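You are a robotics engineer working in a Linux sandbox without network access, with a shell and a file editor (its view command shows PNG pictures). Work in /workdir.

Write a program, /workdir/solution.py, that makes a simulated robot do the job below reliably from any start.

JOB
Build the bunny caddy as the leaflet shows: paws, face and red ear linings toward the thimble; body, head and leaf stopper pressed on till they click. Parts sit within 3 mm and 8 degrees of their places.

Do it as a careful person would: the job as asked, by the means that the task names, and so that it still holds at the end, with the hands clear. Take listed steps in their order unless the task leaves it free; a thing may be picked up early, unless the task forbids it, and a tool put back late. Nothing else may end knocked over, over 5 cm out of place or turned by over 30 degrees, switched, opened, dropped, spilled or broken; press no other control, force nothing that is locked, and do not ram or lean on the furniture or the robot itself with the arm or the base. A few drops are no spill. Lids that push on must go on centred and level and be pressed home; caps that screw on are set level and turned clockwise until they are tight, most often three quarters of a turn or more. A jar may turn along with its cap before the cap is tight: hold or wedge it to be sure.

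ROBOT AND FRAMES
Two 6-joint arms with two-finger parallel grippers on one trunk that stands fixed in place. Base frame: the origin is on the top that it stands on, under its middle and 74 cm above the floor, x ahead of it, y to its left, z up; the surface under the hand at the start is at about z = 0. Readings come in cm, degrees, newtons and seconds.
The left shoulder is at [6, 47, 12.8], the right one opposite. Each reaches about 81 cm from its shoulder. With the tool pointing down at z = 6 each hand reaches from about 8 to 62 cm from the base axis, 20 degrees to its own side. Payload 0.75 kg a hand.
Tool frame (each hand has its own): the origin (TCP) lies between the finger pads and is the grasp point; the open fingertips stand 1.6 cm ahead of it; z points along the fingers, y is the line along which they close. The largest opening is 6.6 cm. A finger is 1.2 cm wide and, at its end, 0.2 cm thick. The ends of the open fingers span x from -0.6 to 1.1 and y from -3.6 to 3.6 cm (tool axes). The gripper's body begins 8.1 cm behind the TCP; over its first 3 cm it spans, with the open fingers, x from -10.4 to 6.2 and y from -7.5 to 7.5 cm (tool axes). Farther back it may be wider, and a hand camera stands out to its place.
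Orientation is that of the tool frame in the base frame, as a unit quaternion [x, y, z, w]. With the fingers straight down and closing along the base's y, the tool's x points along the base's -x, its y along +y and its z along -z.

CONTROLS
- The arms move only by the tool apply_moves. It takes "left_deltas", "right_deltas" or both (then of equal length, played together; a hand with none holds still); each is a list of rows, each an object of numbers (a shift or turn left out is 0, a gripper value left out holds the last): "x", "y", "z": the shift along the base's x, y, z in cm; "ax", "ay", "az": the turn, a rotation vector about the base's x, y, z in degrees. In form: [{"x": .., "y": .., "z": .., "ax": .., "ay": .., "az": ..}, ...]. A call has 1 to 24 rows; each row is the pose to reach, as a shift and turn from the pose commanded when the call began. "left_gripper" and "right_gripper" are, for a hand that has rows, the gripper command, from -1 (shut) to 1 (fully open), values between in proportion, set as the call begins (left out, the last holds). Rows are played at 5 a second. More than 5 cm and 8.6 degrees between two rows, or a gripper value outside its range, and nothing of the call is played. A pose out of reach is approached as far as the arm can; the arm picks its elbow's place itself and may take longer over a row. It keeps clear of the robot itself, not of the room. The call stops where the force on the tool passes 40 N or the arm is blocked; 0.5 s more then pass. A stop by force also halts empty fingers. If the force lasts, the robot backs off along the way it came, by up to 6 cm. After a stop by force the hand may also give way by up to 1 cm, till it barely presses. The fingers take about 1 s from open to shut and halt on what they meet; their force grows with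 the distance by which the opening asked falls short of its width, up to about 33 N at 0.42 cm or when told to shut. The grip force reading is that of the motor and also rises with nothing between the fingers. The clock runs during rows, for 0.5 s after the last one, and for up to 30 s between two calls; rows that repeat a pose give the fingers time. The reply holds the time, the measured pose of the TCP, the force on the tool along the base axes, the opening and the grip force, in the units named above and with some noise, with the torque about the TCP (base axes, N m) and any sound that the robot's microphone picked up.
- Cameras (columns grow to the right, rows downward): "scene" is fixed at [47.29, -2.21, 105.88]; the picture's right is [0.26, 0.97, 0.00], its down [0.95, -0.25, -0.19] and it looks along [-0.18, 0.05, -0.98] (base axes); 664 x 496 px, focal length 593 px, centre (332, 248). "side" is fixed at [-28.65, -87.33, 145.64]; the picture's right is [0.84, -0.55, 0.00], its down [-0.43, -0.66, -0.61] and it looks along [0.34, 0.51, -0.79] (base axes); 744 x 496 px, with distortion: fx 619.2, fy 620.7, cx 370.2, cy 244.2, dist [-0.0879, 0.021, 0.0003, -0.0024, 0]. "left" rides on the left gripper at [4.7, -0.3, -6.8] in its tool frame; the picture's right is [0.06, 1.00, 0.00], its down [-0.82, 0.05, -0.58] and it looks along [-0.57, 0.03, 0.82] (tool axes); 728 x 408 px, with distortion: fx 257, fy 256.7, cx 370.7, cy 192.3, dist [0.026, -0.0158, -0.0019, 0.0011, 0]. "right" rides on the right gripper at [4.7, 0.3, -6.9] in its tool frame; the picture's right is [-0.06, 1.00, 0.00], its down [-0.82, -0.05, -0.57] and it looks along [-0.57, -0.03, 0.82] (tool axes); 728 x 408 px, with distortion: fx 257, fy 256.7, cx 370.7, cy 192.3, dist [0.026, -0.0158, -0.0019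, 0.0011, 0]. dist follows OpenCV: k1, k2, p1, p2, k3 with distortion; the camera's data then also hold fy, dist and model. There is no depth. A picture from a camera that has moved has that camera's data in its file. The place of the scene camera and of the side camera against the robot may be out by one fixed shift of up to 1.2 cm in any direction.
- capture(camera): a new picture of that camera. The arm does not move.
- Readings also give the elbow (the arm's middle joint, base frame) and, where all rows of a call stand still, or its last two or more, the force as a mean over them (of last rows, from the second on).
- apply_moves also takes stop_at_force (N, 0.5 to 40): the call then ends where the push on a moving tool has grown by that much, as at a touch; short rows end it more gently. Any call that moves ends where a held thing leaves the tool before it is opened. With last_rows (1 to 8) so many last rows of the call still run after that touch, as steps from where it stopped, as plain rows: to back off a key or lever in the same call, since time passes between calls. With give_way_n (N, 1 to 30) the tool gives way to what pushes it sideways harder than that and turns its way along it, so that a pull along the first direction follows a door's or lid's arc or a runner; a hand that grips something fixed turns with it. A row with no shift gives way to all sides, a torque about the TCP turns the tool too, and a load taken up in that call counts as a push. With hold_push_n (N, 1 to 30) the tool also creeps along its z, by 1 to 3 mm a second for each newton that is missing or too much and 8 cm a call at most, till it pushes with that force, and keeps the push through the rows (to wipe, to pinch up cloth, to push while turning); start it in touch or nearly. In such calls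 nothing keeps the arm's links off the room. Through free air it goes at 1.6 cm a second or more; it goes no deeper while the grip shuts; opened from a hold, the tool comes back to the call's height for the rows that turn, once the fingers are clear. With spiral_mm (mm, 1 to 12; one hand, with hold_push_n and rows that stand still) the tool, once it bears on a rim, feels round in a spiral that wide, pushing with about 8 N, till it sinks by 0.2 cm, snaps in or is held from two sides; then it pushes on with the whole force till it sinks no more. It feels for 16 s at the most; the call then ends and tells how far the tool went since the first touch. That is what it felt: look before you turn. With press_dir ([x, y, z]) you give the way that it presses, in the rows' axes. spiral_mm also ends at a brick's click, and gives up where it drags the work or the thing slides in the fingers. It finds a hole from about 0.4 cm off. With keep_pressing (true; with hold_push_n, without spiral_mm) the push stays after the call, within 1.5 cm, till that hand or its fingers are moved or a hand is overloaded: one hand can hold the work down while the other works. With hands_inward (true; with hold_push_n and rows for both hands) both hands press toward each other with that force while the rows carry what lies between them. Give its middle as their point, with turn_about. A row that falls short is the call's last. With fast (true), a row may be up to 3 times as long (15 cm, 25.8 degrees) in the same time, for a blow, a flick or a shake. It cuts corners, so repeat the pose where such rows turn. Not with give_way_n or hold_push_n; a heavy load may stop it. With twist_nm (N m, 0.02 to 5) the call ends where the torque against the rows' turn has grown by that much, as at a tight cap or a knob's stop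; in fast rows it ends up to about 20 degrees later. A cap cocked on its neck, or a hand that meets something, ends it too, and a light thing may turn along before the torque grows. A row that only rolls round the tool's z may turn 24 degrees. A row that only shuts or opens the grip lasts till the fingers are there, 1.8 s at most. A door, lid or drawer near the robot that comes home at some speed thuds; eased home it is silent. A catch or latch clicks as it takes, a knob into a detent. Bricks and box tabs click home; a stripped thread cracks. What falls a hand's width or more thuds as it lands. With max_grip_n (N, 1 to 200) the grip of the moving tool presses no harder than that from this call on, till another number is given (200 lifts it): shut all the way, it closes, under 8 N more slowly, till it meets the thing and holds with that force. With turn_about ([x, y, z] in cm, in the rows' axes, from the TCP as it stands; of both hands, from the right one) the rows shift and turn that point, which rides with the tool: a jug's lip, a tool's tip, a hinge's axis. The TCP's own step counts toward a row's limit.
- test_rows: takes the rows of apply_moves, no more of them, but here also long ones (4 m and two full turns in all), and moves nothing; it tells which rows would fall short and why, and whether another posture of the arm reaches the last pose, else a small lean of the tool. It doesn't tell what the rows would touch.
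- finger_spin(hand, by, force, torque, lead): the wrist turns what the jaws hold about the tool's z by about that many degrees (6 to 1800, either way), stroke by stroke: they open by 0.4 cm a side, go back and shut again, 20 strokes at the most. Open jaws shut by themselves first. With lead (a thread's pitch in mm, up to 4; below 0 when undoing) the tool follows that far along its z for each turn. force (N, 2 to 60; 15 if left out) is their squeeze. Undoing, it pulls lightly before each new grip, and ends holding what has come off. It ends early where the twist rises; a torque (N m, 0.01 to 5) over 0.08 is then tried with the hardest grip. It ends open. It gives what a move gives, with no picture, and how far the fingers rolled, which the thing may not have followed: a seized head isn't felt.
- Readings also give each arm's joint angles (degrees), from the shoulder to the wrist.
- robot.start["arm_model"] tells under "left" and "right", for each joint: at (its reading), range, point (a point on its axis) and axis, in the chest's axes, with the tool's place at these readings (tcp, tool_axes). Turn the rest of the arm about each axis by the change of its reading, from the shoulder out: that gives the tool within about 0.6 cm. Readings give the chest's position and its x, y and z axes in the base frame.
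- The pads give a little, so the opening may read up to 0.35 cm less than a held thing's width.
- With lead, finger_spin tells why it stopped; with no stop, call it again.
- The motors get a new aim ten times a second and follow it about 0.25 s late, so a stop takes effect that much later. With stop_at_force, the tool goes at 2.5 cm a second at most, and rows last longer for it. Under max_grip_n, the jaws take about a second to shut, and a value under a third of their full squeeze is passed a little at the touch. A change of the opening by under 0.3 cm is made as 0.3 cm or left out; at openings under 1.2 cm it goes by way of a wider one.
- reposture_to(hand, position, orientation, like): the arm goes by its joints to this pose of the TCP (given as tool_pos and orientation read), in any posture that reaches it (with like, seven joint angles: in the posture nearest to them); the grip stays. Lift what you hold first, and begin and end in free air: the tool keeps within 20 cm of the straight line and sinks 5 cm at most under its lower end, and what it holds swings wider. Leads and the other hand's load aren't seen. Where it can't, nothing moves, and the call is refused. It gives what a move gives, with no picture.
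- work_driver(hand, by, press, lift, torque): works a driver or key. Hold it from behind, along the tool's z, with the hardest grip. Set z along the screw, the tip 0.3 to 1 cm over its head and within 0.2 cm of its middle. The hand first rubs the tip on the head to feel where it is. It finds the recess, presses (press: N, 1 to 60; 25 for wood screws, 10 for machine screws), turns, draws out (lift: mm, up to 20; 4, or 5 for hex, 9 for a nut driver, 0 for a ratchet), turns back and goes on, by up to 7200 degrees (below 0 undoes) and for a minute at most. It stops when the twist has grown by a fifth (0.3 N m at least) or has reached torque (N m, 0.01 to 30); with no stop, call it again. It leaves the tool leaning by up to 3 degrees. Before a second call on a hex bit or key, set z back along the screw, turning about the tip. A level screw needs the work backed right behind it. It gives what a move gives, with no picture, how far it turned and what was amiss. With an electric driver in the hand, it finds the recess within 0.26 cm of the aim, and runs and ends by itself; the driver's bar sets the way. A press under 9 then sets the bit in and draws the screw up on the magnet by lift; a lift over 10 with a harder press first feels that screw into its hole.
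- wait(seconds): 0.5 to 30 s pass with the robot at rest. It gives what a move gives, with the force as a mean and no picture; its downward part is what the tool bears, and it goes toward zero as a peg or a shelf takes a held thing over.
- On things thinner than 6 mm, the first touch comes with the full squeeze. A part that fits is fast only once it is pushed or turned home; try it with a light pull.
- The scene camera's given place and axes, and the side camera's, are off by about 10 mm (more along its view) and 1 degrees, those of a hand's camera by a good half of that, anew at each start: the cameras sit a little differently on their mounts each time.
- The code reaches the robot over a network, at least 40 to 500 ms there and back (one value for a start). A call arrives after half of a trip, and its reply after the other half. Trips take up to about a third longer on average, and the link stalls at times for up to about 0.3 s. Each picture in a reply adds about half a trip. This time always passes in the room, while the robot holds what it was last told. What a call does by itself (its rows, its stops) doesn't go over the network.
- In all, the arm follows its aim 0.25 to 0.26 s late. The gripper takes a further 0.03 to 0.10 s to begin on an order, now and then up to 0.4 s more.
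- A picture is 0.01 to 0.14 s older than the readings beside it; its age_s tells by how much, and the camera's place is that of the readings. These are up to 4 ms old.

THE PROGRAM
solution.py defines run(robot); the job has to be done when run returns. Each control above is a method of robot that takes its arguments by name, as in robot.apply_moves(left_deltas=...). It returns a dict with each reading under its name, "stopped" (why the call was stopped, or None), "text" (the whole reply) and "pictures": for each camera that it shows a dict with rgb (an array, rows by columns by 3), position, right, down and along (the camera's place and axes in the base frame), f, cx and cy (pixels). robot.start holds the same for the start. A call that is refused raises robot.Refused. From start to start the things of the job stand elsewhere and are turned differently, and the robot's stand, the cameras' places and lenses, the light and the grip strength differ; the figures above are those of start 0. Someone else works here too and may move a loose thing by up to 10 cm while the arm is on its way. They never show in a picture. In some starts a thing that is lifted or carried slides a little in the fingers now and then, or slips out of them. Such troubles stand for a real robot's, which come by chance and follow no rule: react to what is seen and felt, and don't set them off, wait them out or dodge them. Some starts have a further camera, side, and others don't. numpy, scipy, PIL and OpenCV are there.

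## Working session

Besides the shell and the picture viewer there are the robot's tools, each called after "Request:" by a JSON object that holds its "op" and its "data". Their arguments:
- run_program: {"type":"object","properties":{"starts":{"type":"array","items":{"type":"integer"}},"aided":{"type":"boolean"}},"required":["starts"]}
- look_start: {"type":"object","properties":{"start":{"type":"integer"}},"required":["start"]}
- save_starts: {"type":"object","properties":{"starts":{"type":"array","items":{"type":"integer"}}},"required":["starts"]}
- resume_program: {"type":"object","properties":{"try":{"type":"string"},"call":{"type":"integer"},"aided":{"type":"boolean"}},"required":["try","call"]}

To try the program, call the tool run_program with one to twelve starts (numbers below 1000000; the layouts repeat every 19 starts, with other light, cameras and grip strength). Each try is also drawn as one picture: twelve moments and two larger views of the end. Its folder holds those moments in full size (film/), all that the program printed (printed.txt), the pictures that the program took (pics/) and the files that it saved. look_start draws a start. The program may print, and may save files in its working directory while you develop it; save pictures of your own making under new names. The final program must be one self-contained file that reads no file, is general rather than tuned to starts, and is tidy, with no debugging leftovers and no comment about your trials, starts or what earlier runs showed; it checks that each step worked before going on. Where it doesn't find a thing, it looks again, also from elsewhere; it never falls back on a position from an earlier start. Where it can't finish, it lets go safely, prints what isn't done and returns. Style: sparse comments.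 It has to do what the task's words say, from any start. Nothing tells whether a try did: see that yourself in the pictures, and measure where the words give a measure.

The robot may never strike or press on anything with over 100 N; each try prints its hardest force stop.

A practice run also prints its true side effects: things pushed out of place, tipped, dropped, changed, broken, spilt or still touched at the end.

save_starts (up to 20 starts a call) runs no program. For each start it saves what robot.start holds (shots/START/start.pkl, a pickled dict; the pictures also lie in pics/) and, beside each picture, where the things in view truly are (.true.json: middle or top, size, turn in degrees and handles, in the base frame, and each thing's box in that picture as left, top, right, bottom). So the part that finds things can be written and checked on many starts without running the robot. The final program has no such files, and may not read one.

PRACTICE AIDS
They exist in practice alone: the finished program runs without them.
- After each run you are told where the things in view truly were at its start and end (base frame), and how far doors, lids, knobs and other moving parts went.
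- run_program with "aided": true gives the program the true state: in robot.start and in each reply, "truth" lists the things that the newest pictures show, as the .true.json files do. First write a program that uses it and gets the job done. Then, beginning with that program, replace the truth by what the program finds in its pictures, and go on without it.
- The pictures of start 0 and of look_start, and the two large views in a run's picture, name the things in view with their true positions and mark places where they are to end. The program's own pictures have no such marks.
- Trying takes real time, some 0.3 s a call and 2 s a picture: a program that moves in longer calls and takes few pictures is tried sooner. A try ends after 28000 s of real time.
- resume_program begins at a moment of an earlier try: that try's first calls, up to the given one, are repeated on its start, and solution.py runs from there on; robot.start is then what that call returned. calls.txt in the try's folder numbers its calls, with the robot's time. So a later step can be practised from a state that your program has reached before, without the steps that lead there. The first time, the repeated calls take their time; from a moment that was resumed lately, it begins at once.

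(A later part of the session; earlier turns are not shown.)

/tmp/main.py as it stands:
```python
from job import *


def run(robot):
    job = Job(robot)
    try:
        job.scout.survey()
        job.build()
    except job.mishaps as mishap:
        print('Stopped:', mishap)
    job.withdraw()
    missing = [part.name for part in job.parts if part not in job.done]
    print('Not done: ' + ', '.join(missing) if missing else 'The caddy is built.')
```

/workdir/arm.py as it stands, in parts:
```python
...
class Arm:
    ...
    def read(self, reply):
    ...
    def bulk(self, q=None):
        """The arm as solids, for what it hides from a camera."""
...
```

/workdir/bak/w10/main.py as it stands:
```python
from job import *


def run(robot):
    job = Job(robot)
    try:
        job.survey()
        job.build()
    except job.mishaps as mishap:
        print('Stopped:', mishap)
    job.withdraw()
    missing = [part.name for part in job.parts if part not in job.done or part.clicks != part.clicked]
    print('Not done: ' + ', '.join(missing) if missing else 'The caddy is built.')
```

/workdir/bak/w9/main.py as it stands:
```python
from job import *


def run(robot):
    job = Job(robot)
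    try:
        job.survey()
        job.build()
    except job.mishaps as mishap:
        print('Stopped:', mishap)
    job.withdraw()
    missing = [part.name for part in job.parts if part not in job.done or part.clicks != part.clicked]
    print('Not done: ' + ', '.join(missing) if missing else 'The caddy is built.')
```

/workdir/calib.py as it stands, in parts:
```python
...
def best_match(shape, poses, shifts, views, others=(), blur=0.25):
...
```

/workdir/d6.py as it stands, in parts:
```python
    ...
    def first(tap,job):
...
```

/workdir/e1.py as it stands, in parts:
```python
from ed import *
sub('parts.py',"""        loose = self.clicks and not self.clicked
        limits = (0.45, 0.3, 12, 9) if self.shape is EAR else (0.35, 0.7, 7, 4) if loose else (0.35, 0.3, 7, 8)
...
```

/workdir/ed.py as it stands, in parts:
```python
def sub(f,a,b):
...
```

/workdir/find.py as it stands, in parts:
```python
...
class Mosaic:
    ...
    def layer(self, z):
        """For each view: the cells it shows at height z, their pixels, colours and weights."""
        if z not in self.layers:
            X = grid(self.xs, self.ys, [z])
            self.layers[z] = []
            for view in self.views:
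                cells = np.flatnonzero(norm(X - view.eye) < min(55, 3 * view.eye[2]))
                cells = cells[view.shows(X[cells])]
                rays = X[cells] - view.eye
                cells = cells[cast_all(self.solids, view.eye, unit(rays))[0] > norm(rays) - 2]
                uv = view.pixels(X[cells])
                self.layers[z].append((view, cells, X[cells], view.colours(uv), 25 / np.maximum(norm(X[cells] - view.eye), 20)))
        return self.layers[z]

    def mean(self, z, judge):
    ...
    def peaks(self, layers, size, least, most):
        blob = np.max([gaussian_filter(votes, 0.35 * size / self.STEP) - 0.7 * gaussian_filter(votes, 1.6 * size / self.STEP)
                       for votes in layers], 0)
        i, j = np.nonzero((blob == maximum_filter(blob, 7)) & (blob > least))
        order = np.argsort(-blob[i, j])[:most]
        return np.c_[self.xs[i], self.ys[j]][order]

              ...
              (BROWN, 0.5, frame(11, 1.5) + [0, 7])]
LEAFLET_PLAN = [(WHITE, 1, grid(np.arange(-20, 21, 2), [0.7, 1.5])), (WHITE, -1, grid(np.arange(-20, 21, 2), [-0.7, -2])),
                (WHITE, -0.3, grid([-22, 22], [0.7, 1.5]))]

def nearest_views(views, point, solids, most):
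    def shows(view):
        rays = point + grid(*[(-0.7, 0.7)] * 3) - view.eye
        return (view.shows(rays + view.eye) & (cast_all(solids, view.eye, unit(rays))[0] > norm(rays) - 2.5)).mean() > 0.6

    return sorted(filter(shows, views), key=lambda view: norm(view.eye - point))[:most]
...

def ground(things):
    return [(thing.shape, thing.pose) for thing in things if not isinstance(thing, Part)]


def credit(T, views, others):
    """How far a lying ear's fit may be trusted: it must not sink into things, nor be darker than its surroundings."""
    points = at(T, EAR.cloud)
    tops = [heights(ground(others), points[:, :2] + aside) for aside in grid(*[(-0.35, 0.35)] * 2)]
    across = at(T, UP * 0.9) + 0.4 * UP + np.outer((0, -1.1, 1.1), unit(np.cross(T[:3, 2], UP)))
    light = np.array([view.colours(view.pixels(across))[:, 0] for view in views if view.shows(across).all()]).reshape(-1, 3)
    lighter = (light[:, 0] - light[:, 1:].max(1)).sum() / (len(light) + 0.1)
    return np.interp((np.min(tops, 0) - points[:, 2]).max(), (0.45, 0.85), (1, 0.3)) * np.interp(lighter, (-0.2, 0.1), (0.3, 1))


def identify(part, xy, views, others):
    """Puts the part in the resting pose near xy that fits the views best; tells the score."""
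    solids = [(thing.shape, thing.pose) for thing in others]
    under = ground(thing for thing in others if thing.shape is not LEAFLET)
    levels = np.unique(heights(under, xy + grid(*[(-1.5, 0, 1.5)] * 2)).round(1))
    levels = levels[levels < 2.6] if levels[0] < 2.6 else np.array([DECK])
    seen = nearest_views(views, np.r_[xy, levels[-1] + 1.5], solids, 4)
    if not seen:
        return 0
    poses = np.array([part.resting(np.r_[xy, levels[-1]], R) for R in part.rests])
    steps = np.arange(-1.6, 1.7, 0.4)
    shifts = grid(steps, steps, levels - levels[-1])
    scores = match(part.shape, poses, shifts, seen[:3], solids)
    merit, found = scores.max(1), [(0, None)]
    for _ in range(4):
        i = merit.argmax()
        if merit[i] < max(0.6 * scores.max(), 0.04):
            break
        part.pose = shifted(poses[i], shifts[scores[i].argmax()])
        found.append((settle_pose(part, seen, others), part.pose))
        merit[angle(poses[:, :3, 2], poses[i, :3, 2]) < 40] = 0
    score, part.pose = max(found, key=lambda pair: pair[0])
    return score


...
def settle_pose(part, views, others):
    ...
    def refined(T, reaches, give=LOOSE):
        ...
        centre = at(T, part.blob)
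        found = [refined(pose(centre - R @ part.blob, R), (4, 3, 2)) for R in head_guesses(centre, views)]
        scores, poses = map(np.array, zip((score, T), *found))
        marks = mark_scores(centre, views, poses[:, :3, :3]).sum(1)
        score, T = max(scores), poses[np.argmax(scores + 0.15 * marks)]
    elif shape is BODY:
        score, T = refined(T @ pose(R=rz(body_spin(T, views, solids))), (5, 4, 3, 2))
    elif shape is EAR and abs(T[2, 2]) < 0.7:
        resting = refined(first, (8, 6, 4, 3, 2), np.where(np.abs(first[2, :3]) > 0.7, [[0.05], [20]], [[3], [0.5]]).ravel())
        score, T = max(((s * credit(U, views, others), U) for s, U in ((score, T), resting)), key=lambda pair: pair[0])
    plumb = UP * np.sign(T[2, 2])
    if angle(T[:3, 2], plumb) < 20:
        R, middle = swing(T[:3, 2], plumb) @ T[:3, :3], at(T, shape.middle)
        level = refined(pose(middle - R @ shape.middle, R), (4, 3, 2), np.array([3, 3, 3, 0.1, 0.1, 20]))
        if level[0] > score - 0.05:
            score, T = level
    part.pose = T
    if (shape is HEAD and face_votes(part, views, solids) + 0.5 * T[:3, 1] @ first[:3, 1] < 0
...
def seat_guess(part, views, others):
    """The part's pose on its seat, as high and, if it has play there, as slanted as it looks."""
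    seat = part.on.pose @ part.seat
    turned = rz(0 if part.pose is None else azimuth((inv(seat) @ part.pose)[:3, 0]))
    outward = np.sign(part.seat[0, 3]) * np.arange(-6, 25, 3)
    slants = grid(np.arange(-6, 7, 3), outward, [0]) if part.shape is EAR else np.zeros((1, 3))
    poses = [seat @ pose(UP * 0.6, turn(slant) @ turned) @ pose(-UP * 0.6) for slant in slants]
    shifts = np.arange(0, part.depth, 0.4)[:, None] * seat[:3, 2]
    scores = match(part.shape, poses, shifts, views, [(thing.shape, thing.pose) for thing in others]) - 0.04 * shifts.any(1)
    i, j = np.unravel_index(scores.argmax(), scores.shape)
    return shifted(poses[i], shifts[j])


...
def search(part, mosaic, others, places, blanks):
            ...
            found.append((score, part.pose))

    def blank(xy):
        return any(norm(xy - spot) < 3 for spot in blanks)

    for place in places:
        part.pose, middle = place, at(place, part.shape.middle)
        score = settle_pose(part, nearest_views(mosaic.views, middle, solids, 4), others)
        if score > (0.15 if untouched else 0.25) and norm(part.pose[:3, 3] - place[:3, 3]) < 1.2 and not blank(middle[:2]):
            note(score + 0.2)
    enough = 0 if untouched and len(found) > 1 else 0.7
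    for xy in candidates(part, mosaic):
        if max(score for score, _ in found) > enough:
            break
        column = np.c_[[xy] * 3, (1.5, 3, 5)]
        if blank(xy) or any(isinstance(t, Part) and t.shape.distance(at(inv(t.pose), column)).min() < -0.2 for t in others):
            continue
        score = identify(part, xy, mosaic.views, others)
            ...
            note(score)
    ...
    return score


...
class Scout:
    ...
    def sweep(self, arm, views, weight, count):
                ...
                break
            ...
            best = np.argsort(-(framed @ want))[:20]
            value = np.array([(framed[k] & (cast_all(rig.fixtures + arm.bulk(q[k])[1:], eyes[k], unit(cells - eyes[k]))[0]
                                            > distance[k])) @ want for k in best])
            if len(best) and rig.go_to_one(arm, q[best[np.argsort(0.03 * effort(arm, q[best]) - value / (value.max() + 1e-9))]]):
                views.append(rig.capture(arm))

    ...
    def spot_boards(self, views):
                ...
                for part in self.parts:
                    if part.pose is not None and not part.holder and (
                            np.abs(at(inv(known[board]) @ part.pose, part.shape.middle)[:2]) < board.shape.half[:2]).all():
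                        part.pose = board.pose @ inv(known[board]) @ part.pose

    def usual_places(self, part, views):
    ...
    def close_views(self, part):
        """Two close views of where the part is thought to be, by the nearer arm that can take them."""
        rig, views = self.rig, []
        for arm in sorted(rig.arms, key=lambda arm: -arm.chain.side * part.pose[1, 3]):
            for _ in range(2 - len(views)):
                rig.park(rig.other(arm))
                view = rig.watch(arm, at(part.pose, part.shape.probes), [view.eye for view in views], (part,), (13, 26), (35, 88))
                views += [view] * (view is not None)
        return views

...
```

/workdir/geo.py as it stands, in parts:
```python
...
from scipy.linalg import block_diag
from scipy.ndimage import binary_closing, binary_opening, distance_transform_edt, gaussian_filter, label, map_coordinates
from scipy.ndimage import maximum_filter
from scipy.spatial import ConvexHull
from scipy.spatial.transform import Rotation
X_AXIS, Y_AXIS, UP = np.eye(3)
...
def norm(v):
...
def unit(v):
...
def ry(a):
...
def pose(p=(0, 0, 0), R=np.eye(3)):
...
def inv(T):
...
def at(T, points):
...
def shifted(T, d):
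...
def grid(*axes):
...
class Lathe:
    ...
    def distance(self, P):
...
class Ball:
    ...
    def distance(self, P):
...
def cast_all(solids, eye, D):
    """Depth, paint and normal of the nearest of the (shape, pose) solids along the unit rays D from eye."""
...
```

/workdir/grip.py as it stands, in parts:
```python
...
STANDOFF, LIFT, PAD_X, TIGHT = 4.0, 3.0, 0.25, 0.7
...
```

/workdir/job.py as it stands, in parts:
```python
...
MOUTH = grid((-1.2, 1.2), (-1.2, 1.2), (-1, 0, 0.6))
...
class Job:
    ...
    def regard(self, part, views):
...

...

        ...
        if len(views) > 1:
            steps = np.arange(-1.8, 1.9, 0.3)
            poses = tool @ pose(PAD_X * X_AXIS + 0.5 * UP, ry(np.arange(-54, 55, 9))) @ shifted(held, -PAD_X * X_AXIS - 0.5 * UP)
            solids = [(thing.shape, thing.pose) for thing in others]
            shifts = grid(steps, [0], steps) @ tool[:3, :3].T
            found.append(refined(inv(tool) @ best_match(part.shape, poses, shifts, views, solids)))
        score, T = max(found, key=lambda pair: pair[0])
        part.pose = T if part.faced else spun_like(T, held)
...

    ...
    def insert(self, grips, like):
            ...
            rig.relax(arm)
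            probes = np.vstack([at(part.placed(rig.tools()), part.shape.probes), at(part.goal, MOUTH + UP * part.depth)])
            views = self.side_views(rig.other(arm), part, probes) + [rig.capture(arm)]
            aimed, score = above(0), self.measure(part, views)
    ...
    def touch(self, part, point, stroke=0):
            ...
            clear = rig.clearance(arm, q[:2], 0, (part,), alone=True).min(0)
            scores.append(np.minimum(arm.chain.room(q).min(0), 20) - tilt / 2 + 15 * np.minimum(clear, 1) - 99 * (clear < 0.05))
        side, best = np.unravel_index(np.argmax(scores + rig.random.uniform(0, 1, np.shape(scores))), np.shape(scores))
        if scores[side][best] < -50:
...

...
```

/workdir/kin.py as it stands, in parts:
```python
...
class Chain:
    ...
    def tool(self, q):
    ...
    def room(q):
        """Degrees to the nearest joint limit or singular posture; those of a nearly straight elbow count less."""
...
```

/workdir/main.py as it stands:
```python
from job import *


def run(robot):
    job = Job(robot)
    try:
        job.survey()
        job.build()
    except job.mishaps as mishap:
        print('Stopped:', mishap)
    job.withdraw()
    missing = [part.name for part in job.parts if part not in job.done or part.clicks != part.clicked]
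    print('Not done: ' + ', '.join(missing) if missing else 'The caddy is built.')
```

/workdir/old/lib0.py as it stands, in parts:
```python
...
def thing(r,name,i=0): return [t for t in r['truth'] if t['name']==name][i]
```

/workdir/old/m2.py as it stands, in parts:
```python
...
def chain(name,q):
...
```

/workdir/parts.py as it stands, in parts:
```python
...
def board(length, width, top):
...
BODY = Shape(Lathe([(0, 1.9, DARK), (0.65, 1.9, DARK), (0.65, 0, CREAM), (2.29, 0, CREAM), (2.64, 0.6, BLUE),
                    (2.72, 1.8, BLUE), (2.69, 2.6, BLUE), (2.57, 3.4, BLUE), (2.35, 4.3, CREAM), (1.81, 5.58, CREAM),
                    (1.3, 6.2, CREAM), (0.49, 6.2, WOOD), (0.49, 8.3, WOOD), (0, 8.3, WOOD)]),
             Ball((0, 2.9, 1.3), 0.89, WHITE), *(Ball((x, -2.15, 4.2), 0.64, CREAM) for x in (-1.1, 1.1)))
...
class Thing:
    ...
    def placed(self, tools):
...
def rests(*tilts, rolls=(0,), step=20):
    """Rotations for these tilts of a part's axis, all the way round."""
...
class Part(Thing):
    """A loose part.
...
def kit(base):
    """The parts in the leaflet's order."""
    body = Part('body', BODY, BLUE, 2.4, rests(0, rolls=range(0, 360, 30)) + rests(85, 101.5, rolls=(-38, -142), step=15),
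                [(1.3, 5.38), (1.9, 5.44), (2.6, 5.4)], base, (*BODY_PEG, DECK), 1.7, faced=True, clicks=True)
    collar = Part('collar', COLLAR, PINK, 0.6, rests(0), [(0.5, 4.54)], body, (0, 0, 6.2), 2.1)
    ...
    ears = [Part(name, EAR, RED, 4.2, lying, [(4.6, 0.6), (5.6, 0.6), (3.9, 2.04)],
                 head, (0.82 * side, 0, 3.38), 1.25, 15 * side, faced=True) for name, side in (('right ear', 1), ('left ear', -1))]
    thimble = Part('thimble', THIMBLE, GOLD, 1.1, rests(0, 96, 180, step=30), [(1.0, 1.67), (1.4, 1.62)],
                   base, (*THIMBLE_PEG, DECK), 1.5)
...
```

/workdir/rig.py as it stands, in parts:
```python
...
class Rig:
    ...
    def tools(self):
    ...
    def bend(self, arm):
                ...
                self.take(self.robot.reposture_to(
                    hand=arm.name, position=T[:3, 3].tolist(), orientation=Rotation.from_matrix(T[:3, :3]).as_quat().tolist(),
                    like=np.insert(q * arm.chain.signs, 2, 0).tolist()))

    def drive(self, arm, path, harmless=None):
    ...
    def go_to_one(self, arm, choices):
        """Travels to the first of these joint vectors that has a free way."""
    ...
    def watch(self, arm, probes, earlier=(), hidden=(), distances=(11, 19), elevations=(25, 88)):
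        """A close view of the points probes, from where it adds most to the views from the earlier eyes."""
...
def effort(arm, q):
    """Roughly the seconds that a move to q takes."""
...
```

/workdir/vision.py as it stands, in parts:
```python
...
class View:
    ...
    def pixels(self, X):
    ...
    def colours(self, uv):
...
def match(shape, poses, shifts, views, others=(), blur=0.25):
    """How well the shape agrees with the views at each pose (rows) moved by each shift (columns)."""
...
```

```bash
cd /workdir && cat > e5.py <<'EOF'
from ed import *
sub('geo.py',"""from scipy.ndimage import binary_closing, binary_opening, distance_transform_edt, gaussian_filter, label, map_coordinates
from scipy.ndimage import maximum_filter
""","""from scipy.ndimage import (binary_closing, binary_opening, distance_transform_edt, gaussian_filter, label,
                           map_coordinates, maximum_filter)
""")
sub('parts.py',"""    body = Part('body', BODY, BLUE, 2.4, rests(0, rolls=range(0, 360, 30)) + rests(85, 101.5, rolls=(-38, -142), step=15),
""","""    lying = rests(85, 101.5, rolls=(-38, -142), step=15)
    body = Part('body', BODY, BLUE, 2.4, rests(0, rolls=range(0, 360, 30)) + lying,
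""")
sub('parts.py',"""faced=True) for name, side in (('right ear', 1), ('left ear', -1))]""","""faced=True)
            for name, side in (('right ear', 1), ('left ear', -1))]""")
sub('rig.py',"""                    hand=arm.name, position=T[:3, 3].tolist(), orientation=Rotation.from_matrix(T[:3, :3]).as_quat().tolist(),
""","""                    hand=arm.name, position=T[:3, 3].tolist(),
                    orientation=Rotation.from_matrix(T[:3, :3]).as_quat().tolist(),
""")
sub('find.py',"""                uv = view.pixels(X[cells])
                self.layers[z].append((view, cells, X[cells], view.colours(uv), 25 / np.maximum(norm(X[cells] - view.eye), 20)))
""","""                weights = 25 / np.maximum(norm(X[cells] - view.eye), 20)
                self.layers[z].append((view, cells, X[cells], view.colours(view.pixels(X[cells])), weights))
""")
sub('find.py',"""        blob = np.max([gaussian_filter(votes, 0.35 * size / self.STEP) - 0.7 * gaussian_filter(votes, 1.6 * size / self.STEP)
                       for votes in layers], 0)
""","""        narrow, wide = 0.35 * size / self.STEP, 1.6 * size / self.STEP
        blob = np.max([gaussian_filter(votes, narrow) - 0.7 * gaussian_filter(votes, wide) for votes in layers], 0)
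""")
sub('find.py',"""[0.7, 1.5])), (WHITE, -1, grid(np.arange(-20, 21, 2), [-0.7, -2])),
                (WHITE, -0.3,""","""[0.7, 1.5])),
                (WHITE, -1, grid(np.arange(-20, 21, 2), [-0.7, -2])), (WHITE, -0.3,""")
sub('find.py',"""        return (view.shows(rays + view.eye) & (cast_all(solids, view.eye, unit(rays))[0] > norm(rays) - 2.5)).mean() > 0.6
""","""        clear = cast_all(solids, view.eye, unit(rays))[0] > norm(rays) - 2.5
        return (view.shows(rays + view.eye) & clear).mean() > 0.6
""")
sub('find.py',"""    light = np.array([view.colours(view.pixels(across))[:, 0] for view in views if view.shows(across).all()]).reshape(-1, 3)
""","""    light = np.reshape([view.colours(view.pixels(across))[:, 0] for view in views if view.shows(across).all()], (-1, 3))
""")
sub('find.py',"""    return np.interp((np.min(tops, 0) - points[:, 2]).max(), (0.45, 0.85), (1, 0.3)) * np.interp(lighter, (-0.2, 0.1), (0.3, 1))
""","""    sunk = (np.min(tops, 0) - points[:, 2]).max()
    return np.interp(sunk, (0.45, 0.85), (1, 0.3)) * np.interp(lighter, (-0.2, 0.1), (0.3, 1))
""")
sub('find.py',"""        resting = refined(first, (8, 6, 4, 3, 2), np.where(np.abs(first[2, :3]) > 0.7, [[0.05], [20]], [[3], [0.5]]).ravel())
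""","""        on_its_plane = np.where(np.abs(first[2, :3]) > 0.7, [[0.05], [20]], [[3], [0.5]]).ravel()
        resting = refined(first, (8, 6, 4, 3, 2), on_its_plane)
""")
sub('find.py',"""    scores = match(part.shape, poses, shifts, views, [(thing.shape, thing.pose) for thing in others]) - 0.04 * shifts.any(1)
""","""    scores = match(part.shape, poses, shifts, views, solids_of(others)) - 0.04 * shifts.any(1)
""")
sub('find.py',"""def ground(things):
    return [(thing.shape, thing.pose) for thing in things if not isinstance(thing, Part)]
""","""def solids_of(things):
    return [(thing.shape, thing.pose) for thing in things]


def ground(things):
    return solids_of(thing for thing in things if not isinstance(thing, Part))
""")
sub('find.py',"""        if score > (0.15 if untouched else 0.25) and norm(part.pose[:3, 3] - place[:3, 3]) < 1.2 and not blank(middle[:2]):
""","""        stayed = norm(part.pose[:3, 3] - place[:3, 3]) < 1.2
        if stayed and score > (0.15 if untouched else 0.25) and not blank(middle[:2]):
""")
sub('find.py',"""        if blank(xy) or any(isinstance(t, Part) and t.shape.distance(at(inv(t.pose), column)).min() < -0.2 for t in others):
""","""        occupied = any(isinstance(t, Part) and t.shape.distance(at(inv(t.pose), column)).min() < -0.2 for t in others)
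        if occupied or blank(xy):
""")
sub('find.py',"""            value = np.array([(framed[k] & (cast_all(rig.fixtures + arm.bulk(q[k])[1:], eyes[k], unit(cells - eyes[k]))[0]
                                            > distance[k])) @ want for k in best])
            if len(best) and rig.go_to_one(arm, q[best[np.argsort(0.03 * effort(arm, q[best]) - value / (value.max() + 1e-9))]]):
""","""            if not len(best):
                continue
            free = [cast_all(rig.fixtures + arm.bulk(q[k])[1:], eyes[k], unit(cells - eyes[k]))[0] for k in best]
            value = (framed[best] & (free > distance[best])) @ want
            if rig.go_to_one(arm, q[best[np.argsort(0.03 * effort(arm, q[best]) - value / (value.max() + 1e-9))]]):
""")
sub('find.py',"""                    if part.pose is not None and not part.holder and (
                            np.abs(at(inv(known[board]) @ part.pose, part.shape.middle)[:2]) < board.shape.half[:2]).all():
                        part.pose = board.pose @ inv(known[board]) @ part.pose
""","""                    if part.pose is not None and not part.holder:
                        on_board = inv(known[board]) @ part.pose
                        if (np.abs(at(on_board, part.shape.middle)) < board.shape.half)[:2].all():
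                            part.pose = board.pose @ on_board
""")
sub('find.py',"""                view = rig.watch(arm, at(part.pose, part.shape.probes), [view.eye for view in views], (part,), (13, 26), (35, 88))
""","""                view = rig.watch(arm, probes, [view.eye for view in views], (part,), (13, 26), (35, 88))
""")
sub('find.py',"""        rig, views = self.rig, []
        for arm in sorted(rig.arms, key=lambda arm: -arm.chain.side * part.pose[1, 3]):""","""        rig, views, probes = self.rig, [], at(part.pose, part.shape.probes)
        for arm in sorted(rig.arms, key=lambda arm: -arm.chain.side * part.pose[1, 3]):""")
s=open('find.py').read(); print(s.count("[(thing.shape, thing.pose) for thing in others]"))
open('find.py','w').write(s.replace("[(thing.shape, thing.pose) for thing in others]","solids_of(others)"))
sub('job.py',"""            steps = np.arange(-1.8, 1.9, 0.3)
            poses = tool @ pose(PAD_X * X_AXIS + 0.5 * UP, ry(np.arange(-54, 55, 9))) @ shifted(held, -PAD_X * X_AXIS - 0.5 * UP)
            solids = [(thing.shape, thing.pose) for thing in others]
            shifts = grid(steps, [0], steps) @ tool[:3, :3].T
            found.append(refined(inv(tool) @ best_match(part.shape, poses, shifts, views, solids)))
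""","""            steps, pads = np.arange(-1.8, 1.9, 0.3), PAD_X * X_AXIS + 0.5 * UP
            poses = tool @ pose(pads, ry(np.arange(-54, 55, 9))) @ shifted(held, -pads)
            shifts = grid(steps, [0], steps) @ tool[:3, :3].T
            found.append(refined(inv(tool) @ best_match(part.shape, poses, shifts, views, solids_of(others))))
""")
sub('job.py',"""            probes = np.vstack([at(part.placed(rig.tools()), part.shape.probes), at(part.goal, MOUTH + UP * part.depth)])
""","""            mouth = at(part.goal, MOUTH + UP * part.depth)
            probes = np.vstack([at(part.placed(rig.tools()), part.shape.probes), mouth])
""")
sub('job.py',"""            scores.append(np.minimum(arm.chain.room(q).min(0), 20) - tilt / 2 + 15 * np.minimum(clear, 1) - 99 * (clear < 0.05))
""","""            room = np.minimum(arm.chain.room(q).min(0), 20)
            scores.append(room - tilt / 2 + 15 * np.minimum(clear, 1) - 99 * (clear < 0.05))
""")
sub('main.py',"except job.mishaps as mishap:","except Exception as mishap:")
EOF
python3 e5.py && for f in geo kin parts vision arm rig calib find grip job main; do awk -v f=$f 'length>120 {print f":"NR": "$0}' $f.py; done; OMP_NUM_THREADS=1 python3 t49.py 6 2>&1 | tail -1; cat arm.py kin.py
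```

```text
3
wrong 3 of 54 time 14
from kin import *
from vision import *


# ---------------------------------------------------------------- arms

class Trouble(Exception):
    pass


def finger_spheres():
    """Spheres that fill the +y finger of the shut gripper, with a little to spare."""
    rows = []
    for z in (1.45, 1.05, 0.55, -0.1, -0.9, -1.9, -3.1, -4.3, -5.4):
        s = min((1.6 - z) / 6.1, 1)
        r = 0.13 + 0.95 * s
        low, high = -0.25 - 2.45 * s + r, 0.8 + 2.1 * s - r
        rows += [(x, r + 0.35 * s, z, r + 0.04 + 0.35 * s) for x in np.linspace(low, high, 3)]
    return np.array(rows + [(x, y, -7.3, 1.8) for x in (-1.1, 1.1) for y in (1.4, 3)])


FINGER = finger_spheres()
FINGER_HULL = np.array([(x, y, z) for z, xs, ys in ((1.6, (-0.3, 0.85), (0, 0.3)), (-4.5, (-2.7, 2.9), (0.3, 2.5)),
                                                    (-5.8, (-2.6, 2.9), (0.35, 2.6))) for x in xs for y in ys])
PALM = np.array([(x, y, -10.1, 2.5) for x in (-1.8, 1.8) for y in (-5.8, -2.9, 0, 2.9, 5.8)]
                + [(-8.8, 0, -11.7, 3.3), (-6.5, 0, -14, 3.5), (4.7, 0, -8.4, 2.3), (4.5, 0, -11.5, 2.8),
                   (0, 0, -13.8, 4.6)])
HAND = np.vstack([FINGER, FINGER * [1, -1, 1, 1], PALM])
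JAWS = np.repeat([Y_AXIS, -Y_AXIS, 0 * Y_AXIS], [len(FINGER), len(FINGER), len(PALM)], 0)
# Share of the way from shoulder to elbow, or from elbow to wrist, and radius.
UPPER_ARM = np.array([(0.55, 6.5), (0.8, 7), (1, 6.5)])
FOREARM = np.array([(0.2, 5.5), (0.4, 5), (0.6, 4.5), (0.8, 4.5), (1, 5)])
# What may be wrong in an arm's readings: joint zeros, the camera's mount, the stand's place and tilt.
DOUBT = np.array([1.5, 1, 1, 3, 3, 3, 0.5, 0.5, 0.5, 0.4, 0.4, 0.4, 0.5, 0.5, 0.4, 0.3, 0.3])
# Degrees by which friction holds each joint behind its command, and the least turn that counts as a move.
LAG = np.array([0.17, 0.85, 0.35, 0.12, 0.12, 0.15])
STIR = np.array([0.03, 0.06, 0.05, 0.12, 0.12, 0.2])
# N cm per degree.
STIFFNESS = np.array([75, 400, 400, 30, 65, 30])
SUBSETS = grid(*[(0, 1)] * 6)
WIDEST = 6.6


def hand_centres(gap):
    return HAND[:, :3] + np.multiply.outer(gap / 2, JAWS)


def camera_pose(picture):
    U, _, V = np.linalg.svd(np.c_[picture['right'], picture['down'], picture['along']])
    return pose(picture['position'], U @ V)


def from_segment(P, a, b):
    d = (b - a)[..., None, :]
    P = P - a[..., None, :]
    return norm(P - d * np.clip((P * d).sum(-1) / (d * d).sum(-1), 0, 1)[..., None])


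class Arm:
    """Joint vectors are as read; poses are true ones, as far as the calibration knows."""

    def __init__(self, start, name):
        self.name = name
        self.chain = Chain(start['arm_model'][name], start['chest position'])
        self.read(start)
        self.command = self.q
        self.given_mount = inv(self.chain.tool(self.q)) @ camera_pose(start['pictures'][name])
        self.correct(np.zeros(len(DOUBT)))
        self.gains, self.load = None, None
        self.lag = LAG
        self.home = self.chain.joints(pose([24, 40 * self.chain.side, 26], leaning(-20 * self.chain.side, 0)))

    def read(self, reply):
        T = pose(reply[self.name + '_tool_pos'], Rotation.from_quat(reply[self.name + '_orientation']).as_matrix())
        self.q = self.chain.joints(T)
        self.motors = np.delete(reply[self.name + '_joint angles'], 2) * self.chain.signs
        self.gap = reply[self.name + '_finger_gap']
        self.force = np.array(reply.get(self.name + '_mean force', reply[self.name + '_force']), float)

    def lead(self, ways=0):
        """How far the command must be ahead of each joint to move it that way, or how far it is now."""
        return np.where(ways, ways * self.lag, np.clip(self.command - self.q, -self.lag, self.lag))

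    def anchor(self, ways):
        """After a move through free air, takes the command to be just the lag ahead of each joint that was driven."""
        self.command = self.q + self.lead(ways)

    def strain(self, force, point):
        """The joint offsets with which the arm puts that force on point."""
        _, origins, axes = self.chain.forward(self.q + self.fault[:6])
        return np.cross(axes, point - origins) @ force / STIFFNESS

    def trim(self, error, point, tolerance, lead):
        """The joint steps that best remove the error at point; sticky joints are left alone where others will do."""
        J = self.sensitivity(self.q, point)[:, :6] / tolerance[:, None]
        used = J * SUBSETS[:, None]
        across = np.swapaxes(used, 1, 2)
        steps = np.linalg.solve(across @ used + np.eye(6), across @ (error / tolerance)[:, None])[..., 0]
        slack = self.lag - np.sign(steps) * lead
        doubt = SUBSETS * (0.02 + 0.08 * self.lag + 0.2 * slack) * norm(J.T)
        return steps[(norm(steps @ J.T - error / tolerance) ** 2 + norm(doubt) ** 2).argmin()]

    def correct(self, fault):
        self.fault = fault
        self.mount = nudged(self.given_mount, fault[6:12])
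        shoulder = pose(self.chain.shoulder)
        self.stand = nudged(shoulder, np.r_[fault[12:], 0]) @ inv(shoulder)

    def tool(self, q=None):
        return self.stand @ self.chain.tool((self.q if q is None else q) + self.fault[:6])

    def joints(self, T):
        return self.chain.joints(inv(self.stand) @ T) - self.fault[:6]

    def sensitivity(self, q, point):
        """How each fault shifts a point that rides with the camera, and turns it."""
        T, origins, axes = self.chain.forward(q + self.fault[:6])
        R = T[:3, :3].T

        def turning(axes, origins):
            return np.c_[np.radians(np.cross(axes, point - origins)), axes]

        return np.vstack([turning(axes, origins), np.c_[R, 0 * R], turning(R, at(T, self.mount[:3, 3])),
                          np.eye(3, 6), turning(np.eye(2, 3), self.chain.shoulder)]).T

    def spheres(self, q, gap):
        """Centres and radii of the spheres of the hand and then the links, and the hand's leeway to its own arm."""
        T, origins, _ = self.chain.forward(q + self.fault[:6])
        shoulder, elbow, wrist = (origins[..., i, :] for i in (0, 2, 3))
        links = [a[..., None, :] + rows[:, :1] * (b - a)[..., None, :]
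                 for a, b, rows in ((shoulder, elbow, UPPER_ARM), (elbow, wrist, FOREARM))]
        centres = at(self.stand, np.concatenate([at(T, hand_centres(gap)), *links], -2))
        palm = at(T, PALM[:-1, :3])
        to_links = np.minimum(from_segment(palm, shoulder, elbow) - 5.5, from_segment(palm, elbow, wrist) - 1.1)
        to_stand = from_segment(centres[..., :len(HAND), :], shoulder * [1, 1, 0], shoulder) - 9.3
        own = np.minimum((to_links - PALM[:-1, 3]).min(-1), (to_stand - HAND[:, 3]).min(-1))
        return centres, np.r_[HAND[:, 3], UPPER_ARM[:, 1], FOREARM[:, 1]], own

    def bulk(self, q=None):
        """The arm as solids, for what it hides from a camera."""
        T = self.tool(q)
        finger = FINGER_HULL + [0, self.gap / 2, 0]
        centres, radii, _ = self.spheres(self.q if q is None else q, self.gap)
        rest = slice(2 * len(FINGER), None)
        return [(Shape(Hull(finger), Hull(finger * [1, -1, 1])), T),
                (Shape(*(Ball(c, 0.85 * r, NONE, gap=9) for c, r in zip(centres[rest], radii[rest]))), np.eye(4))]
from geo import *


# ---------------------------------------------------------------- kinematics

class Chain:
    """Joints: waist, shoulder, elbow, forearm roll, wrist pitch, tool roll."""

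    def __init__(self, model, chest):
        points, at_ = np.array(model['point']), model['at']
        self.side = np.sign(points[1, 1])
        self.signs = np.array([-self.side, 1, 1, -self.side, 1, -self.side])
        self.shoulder = points[1] + np.round(chest, 1)
        self.upper, self.fore = norm(points[3] - points[1]), norm(points[5] - points[3])
        self.hand = norm(model['tcp'] - points[5])
        self.crank = angle(points[3] - points[1], UP) * np.sign(
            (points[3] - points[1]) @ rz(-self.side * at_[0])[:, 0]) - at_[1]

    def forward(self, q):
        """Tool pose, and a point on and the direction of each joint's axis."""
        q = np.asarray(q, float)
        waist = rz(q[..., 0])
        elbow = self.shoulder + self.upper * (waist @ ry(q[..., 1] + self.crank))[..., 2]
        fore = waist @ ry(q[..., 1] + q[..., 2]) @ rz(q[..., 3])
        wrist = elbow + self.fore * fore[..., 2]
        R = fore @ ry(q[..., 4]) @ rz(q[..., 5])
        shoulder = self.shoulder + 0 * elbow
        points = np.stack([shoulder, shoulder, elbow, wrist, wrist, wrist], -2)
        axes = np.stack([waist[..., 2], waist[..., 1], waist[..., 1], fore[..., 2], fore[..., 1], R[..., 2]], -2)
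        return pose(wrist + self.hand * R[..., 2], R), points, axes

    def tool(self, q):
        return self.forward(q)[0]

    def joints(self, T):
        w = T[..., :3, 3] - self.hand * T[..., :3, 2] - self.shoulder
        a, b = self.upper, self.fore
        bend = np.arccos(np.clip(((w * w).sum(-1) - a * a - b * b) / (2 * a * b), -1, 1))
        lean = np.arctan2(norm(w[..., :2]), w[..., 2]) - np.arctan2(b * np.sin(bend), a + b * np.cos(bend))
        waist = np.degrees(np.arctan2(w[..., 1], w[..., 0]))
        M = np.swapaxes(rz(waist) @ ry(np.degrees(lean + bend)), -1, -2) @ T[..., :3, :3]
        return np.stack([waist, np.degrees(lean) - self.crank, np.degrees(bend) + self.crank,
                         np.degrees(np.arctan2(M[..., 1, 2], M[..., 0, 2])),
                         np.degrees(np.arccos(np.clip(M[..., 2, 2], -1, 1))),
                         np.degrees(np.arctan2(M[..., 2, 1], -M[..., 2, 0]))], -1)

    @staticmethod
    def room(q):
        """Degrees to the nearest joint limit or singular posture; those of a nearly straight elbow count less."""
        above, below = q - [-150, -75, 40, -165, 12, -171], [150, 67, 168, 165, 123, 171] - q
        above[..., 2] = np.maximum(above[..., 2], above[..., 2] / 3 + 2)
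        return np.minimum(above, below).min(-1)
```

```bash
cd /workdir && cat b && ./b main.py && wc solution.py && awk 'length>120' solution.py | wc -l && grep -n "open(\|pickle\|truth\|imwrite\|json\|debug\|TODO" solution.py | head; python -c "import solution; print('ok')"; cat main.py
```

```text
./build.sh geo.py kin.py parts.py vision.py arm.py rig.py calib.py find.py grip.py job.py "$@"
  2596  16016 127499 solution.py
0
ok
from job import *


def run(robot):
    job = Job(robot)
    try:
        job.survey()
        job.build()
    except Exception as mishap:
        print('Stopped:', mishap)
    job.withdraw()
    missing = [part.name for part in job.parts if part not in job.done or part.clicks != part.clicked]
    print('Not done: ' + ', '.join(missing) if missing else 'The caddy is built.')
```

Request:
{"op": "run_program", "data": {"starts": [100,101]}}

```text
start 100: the program ran to its end; ended at 1337 s after 741 calls; force stops 0; side effects: none; picture: runs/032_start100/film.png
truly, at the start (base frame, cm): caddy base middle [30.9, 0.7, 3.7], turned -73.0 degrees; bunny collar middle [29.3, 33.2, 1.3], turned -96.0 degrees; wooden ear middle [38.1, 35.3, 4.4], turned -96.0 degrees; wooden ear middle [37.4, 28.3, 4.4], turned -96.0 degrees; pincushion middle [33.3, -16.1, 2.4], turned 52.0 degrees; wooden spool middle [22.1, -42.4, 2.5], turned 7.0 degrees; thimble middle [3.7, -7.2, 1.1], turned 88.0 degrees; carrot needle tube middle [20.4, -36.2, 4.0], turned -179.0 degrees; bunny body middle [12.8, 15.0, 2.0], turned 124.0 degrees; bunny head middle [10.7, 23.2, 2.4], turned -106.0 degrees; leaf stopper middle [41.1, -34.7, 1.4], turned -38.0 degrees; caddy notions parts board middle [29.9, -29.6, 1.2], turned -95.0 degrees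; leaflet middle [56.0, -0.2, 13.3], turned -88.0 degrees; bunny parts board middle [30.8, 32.5, 1.1], turned -96.0 degrees; doll quilt middle [29.1, -53.2, 1.9], its own corners [[26.7, -57.5, 0.1], [20.2, -52.1, 0.1], [42.2, -53.3, 0.1], [37.4, -64.7, 0.1]], 26% lying open
truly, at the end (base frame, cm): caddy base middle [30.7, 1.2, 3.7], turned -71.0 degrees; bunny collar middle [32.5, 1.8, 9.0], turned -142.0 degrees; wooden ear middle [31.8, 3.7, 16.1], turned -70.0 degrees; wooden ear middle [33.0, -0.1, 16.2], turned -70.0 degrees; pincushion middle [27.3, 7.7, 3.6], turned -8.0 degrees; wooden spool middle [35.3, -5.1, 4.4], turned -152.0 degrees; thimble middle [27.1, -1.4, 3.4], turned -34.0 degrees; carrot needle tube middle [29.7, -6.8, 3.9], turned 88.0 degrees; bunny body middle [32.9, 1.9, 6.5], turned -69.0 degrees; bunny head middle [32.4, 1.8, 11.8], turned -70.0 degrees; leaf stopper middle [29.7, -6.8, 7.9], turned -39.0 degrees; bunny parts board middle [30.6, 32.5, 1.1], turned -96.0 degrees; caddy notions parts board middle [29.9, -29.6, 1.2], turned -95.0 degrees; doll quilt middle [29.1, -53.2, 1.9], its own corners [[26.7, -57.5, 0.1], [20.2, -52.1, 0.1], [42.2, -53.3, 0.1], [37.4, -64.7, 0.1]], 26% lying open
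The caddy is built.

start 101: the program ran to its end; ended at 1227 s after 753 calls; force stops 0; side effects: none; picture: runs/032_start101/film.png
truly, at the start (base frame, cm): caddy base middle [33.4, 2.5, 3.7], turned -88.0 degrees; bunny collar middle [30.2, 28.3, 1.3], turned -92.0 degrees; wooden ear middle [38.8, 31.0, 4.4], turned -92.0 degrees; wooden ear middle [38.6, 24.0, 4.4], turned -92.0 degrees; pincushion middle [18.9, -3.1, 2.0], turned -97.0 degrees; wooden spool middle [44.2, -11.2, 2.1], turned 165.0 degrees; thimble middle [47.1, 3.4, 1.1], turned -52.0 degrees; carrot needle tube middle [13.3, -11.7, 3.2], turned -92.0 degrees; bunny body middle [17.8, 15.5, 2.0], turned -169.0 degrees; bunny head middle [48.1, 30.7, 2.4], turned -63.0 degrees; leaf stopper middle [19.4, -31.8, 0.8], turned 158.0 degrees; caddy notions parts board middle [33.6, -28.0, 1.2], turned -92.0 degrees; bunny parts board middle [31.7, 27.7, 1.1], turned -92.0 degrees; leaflet middle [62.4, -0.4, 13.3], turned -89.0 degrees; doll quilt middle [34.1, -53.2, 1.9], its own corners [[31.7, -57.5, 0.1], [25.2, -52.1, 0.1], [47.3, -53.2, 0.1], [42.5, -64.7, 0.1]], 26% lying open
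truly, at the end (base frame, cm): caddy base middle [33.1, 2.5, 3.7], turned -89.0 degrees; bunny collar middle [34.9, 2.6, 9.0], turned 18.0 degrees; wooden ear middle [35.0, 0.6, 16.1], turned -87.0 degrees; wooden ear middle [34.8, 4.5, 16.1], turned -86.0 degrees; pincushion middle [31.7, 9.7, 3.6], turned 32.0 degrees; wooden spool middle [35.4, -4.9, 4.4], turned -55.0 degrees; thimble middle [29.0, 1.2, 3.4], turned 47.0 degrees; carrot needle tube middle [29.7, -4.7, 3.9], turned 68.0 degrees; bunny body middle [35.4, 2.6, 6.5], turned -87.0 degrees; bunny head middle [34.9, 2.6, 11.8], turned -87.0 degrees; leaf stopper middle [29.7, -4.7, 7.9], turned -123.0 degrees; bunny parts board middle [31.8, 27.8, 1.1], turned -92.0 degrees; doll quilt middle [34.1, -53.2, 1.9], its own corners [[31.7, -57.5, 0.1], [25.2, -52.1, 0.1], [47.3, -53.2, 0.1], [42.5, -64.7, 0.1]], 26% lying open; caddy notions parts board middle [33.6, -28.0, 1.2], turned -92.0 degrees
The caddy is built.
```

```bash
cd /workdir && ls -la solution.py && md5sum solution.py && ls runs | tail -5 && cat runs/032_start100/printed.txt runs/032_start101/printed.txt
```

```text
-rw-r--r-- 1 agent agent 127499 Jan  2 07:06 solution.py
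09416a1dc082ad4296188cb4da83e1c3  solution.py
031_start83
031_start93
031_start94
032_start100
032_start101
The caddy is built.
The caddy is built.
```

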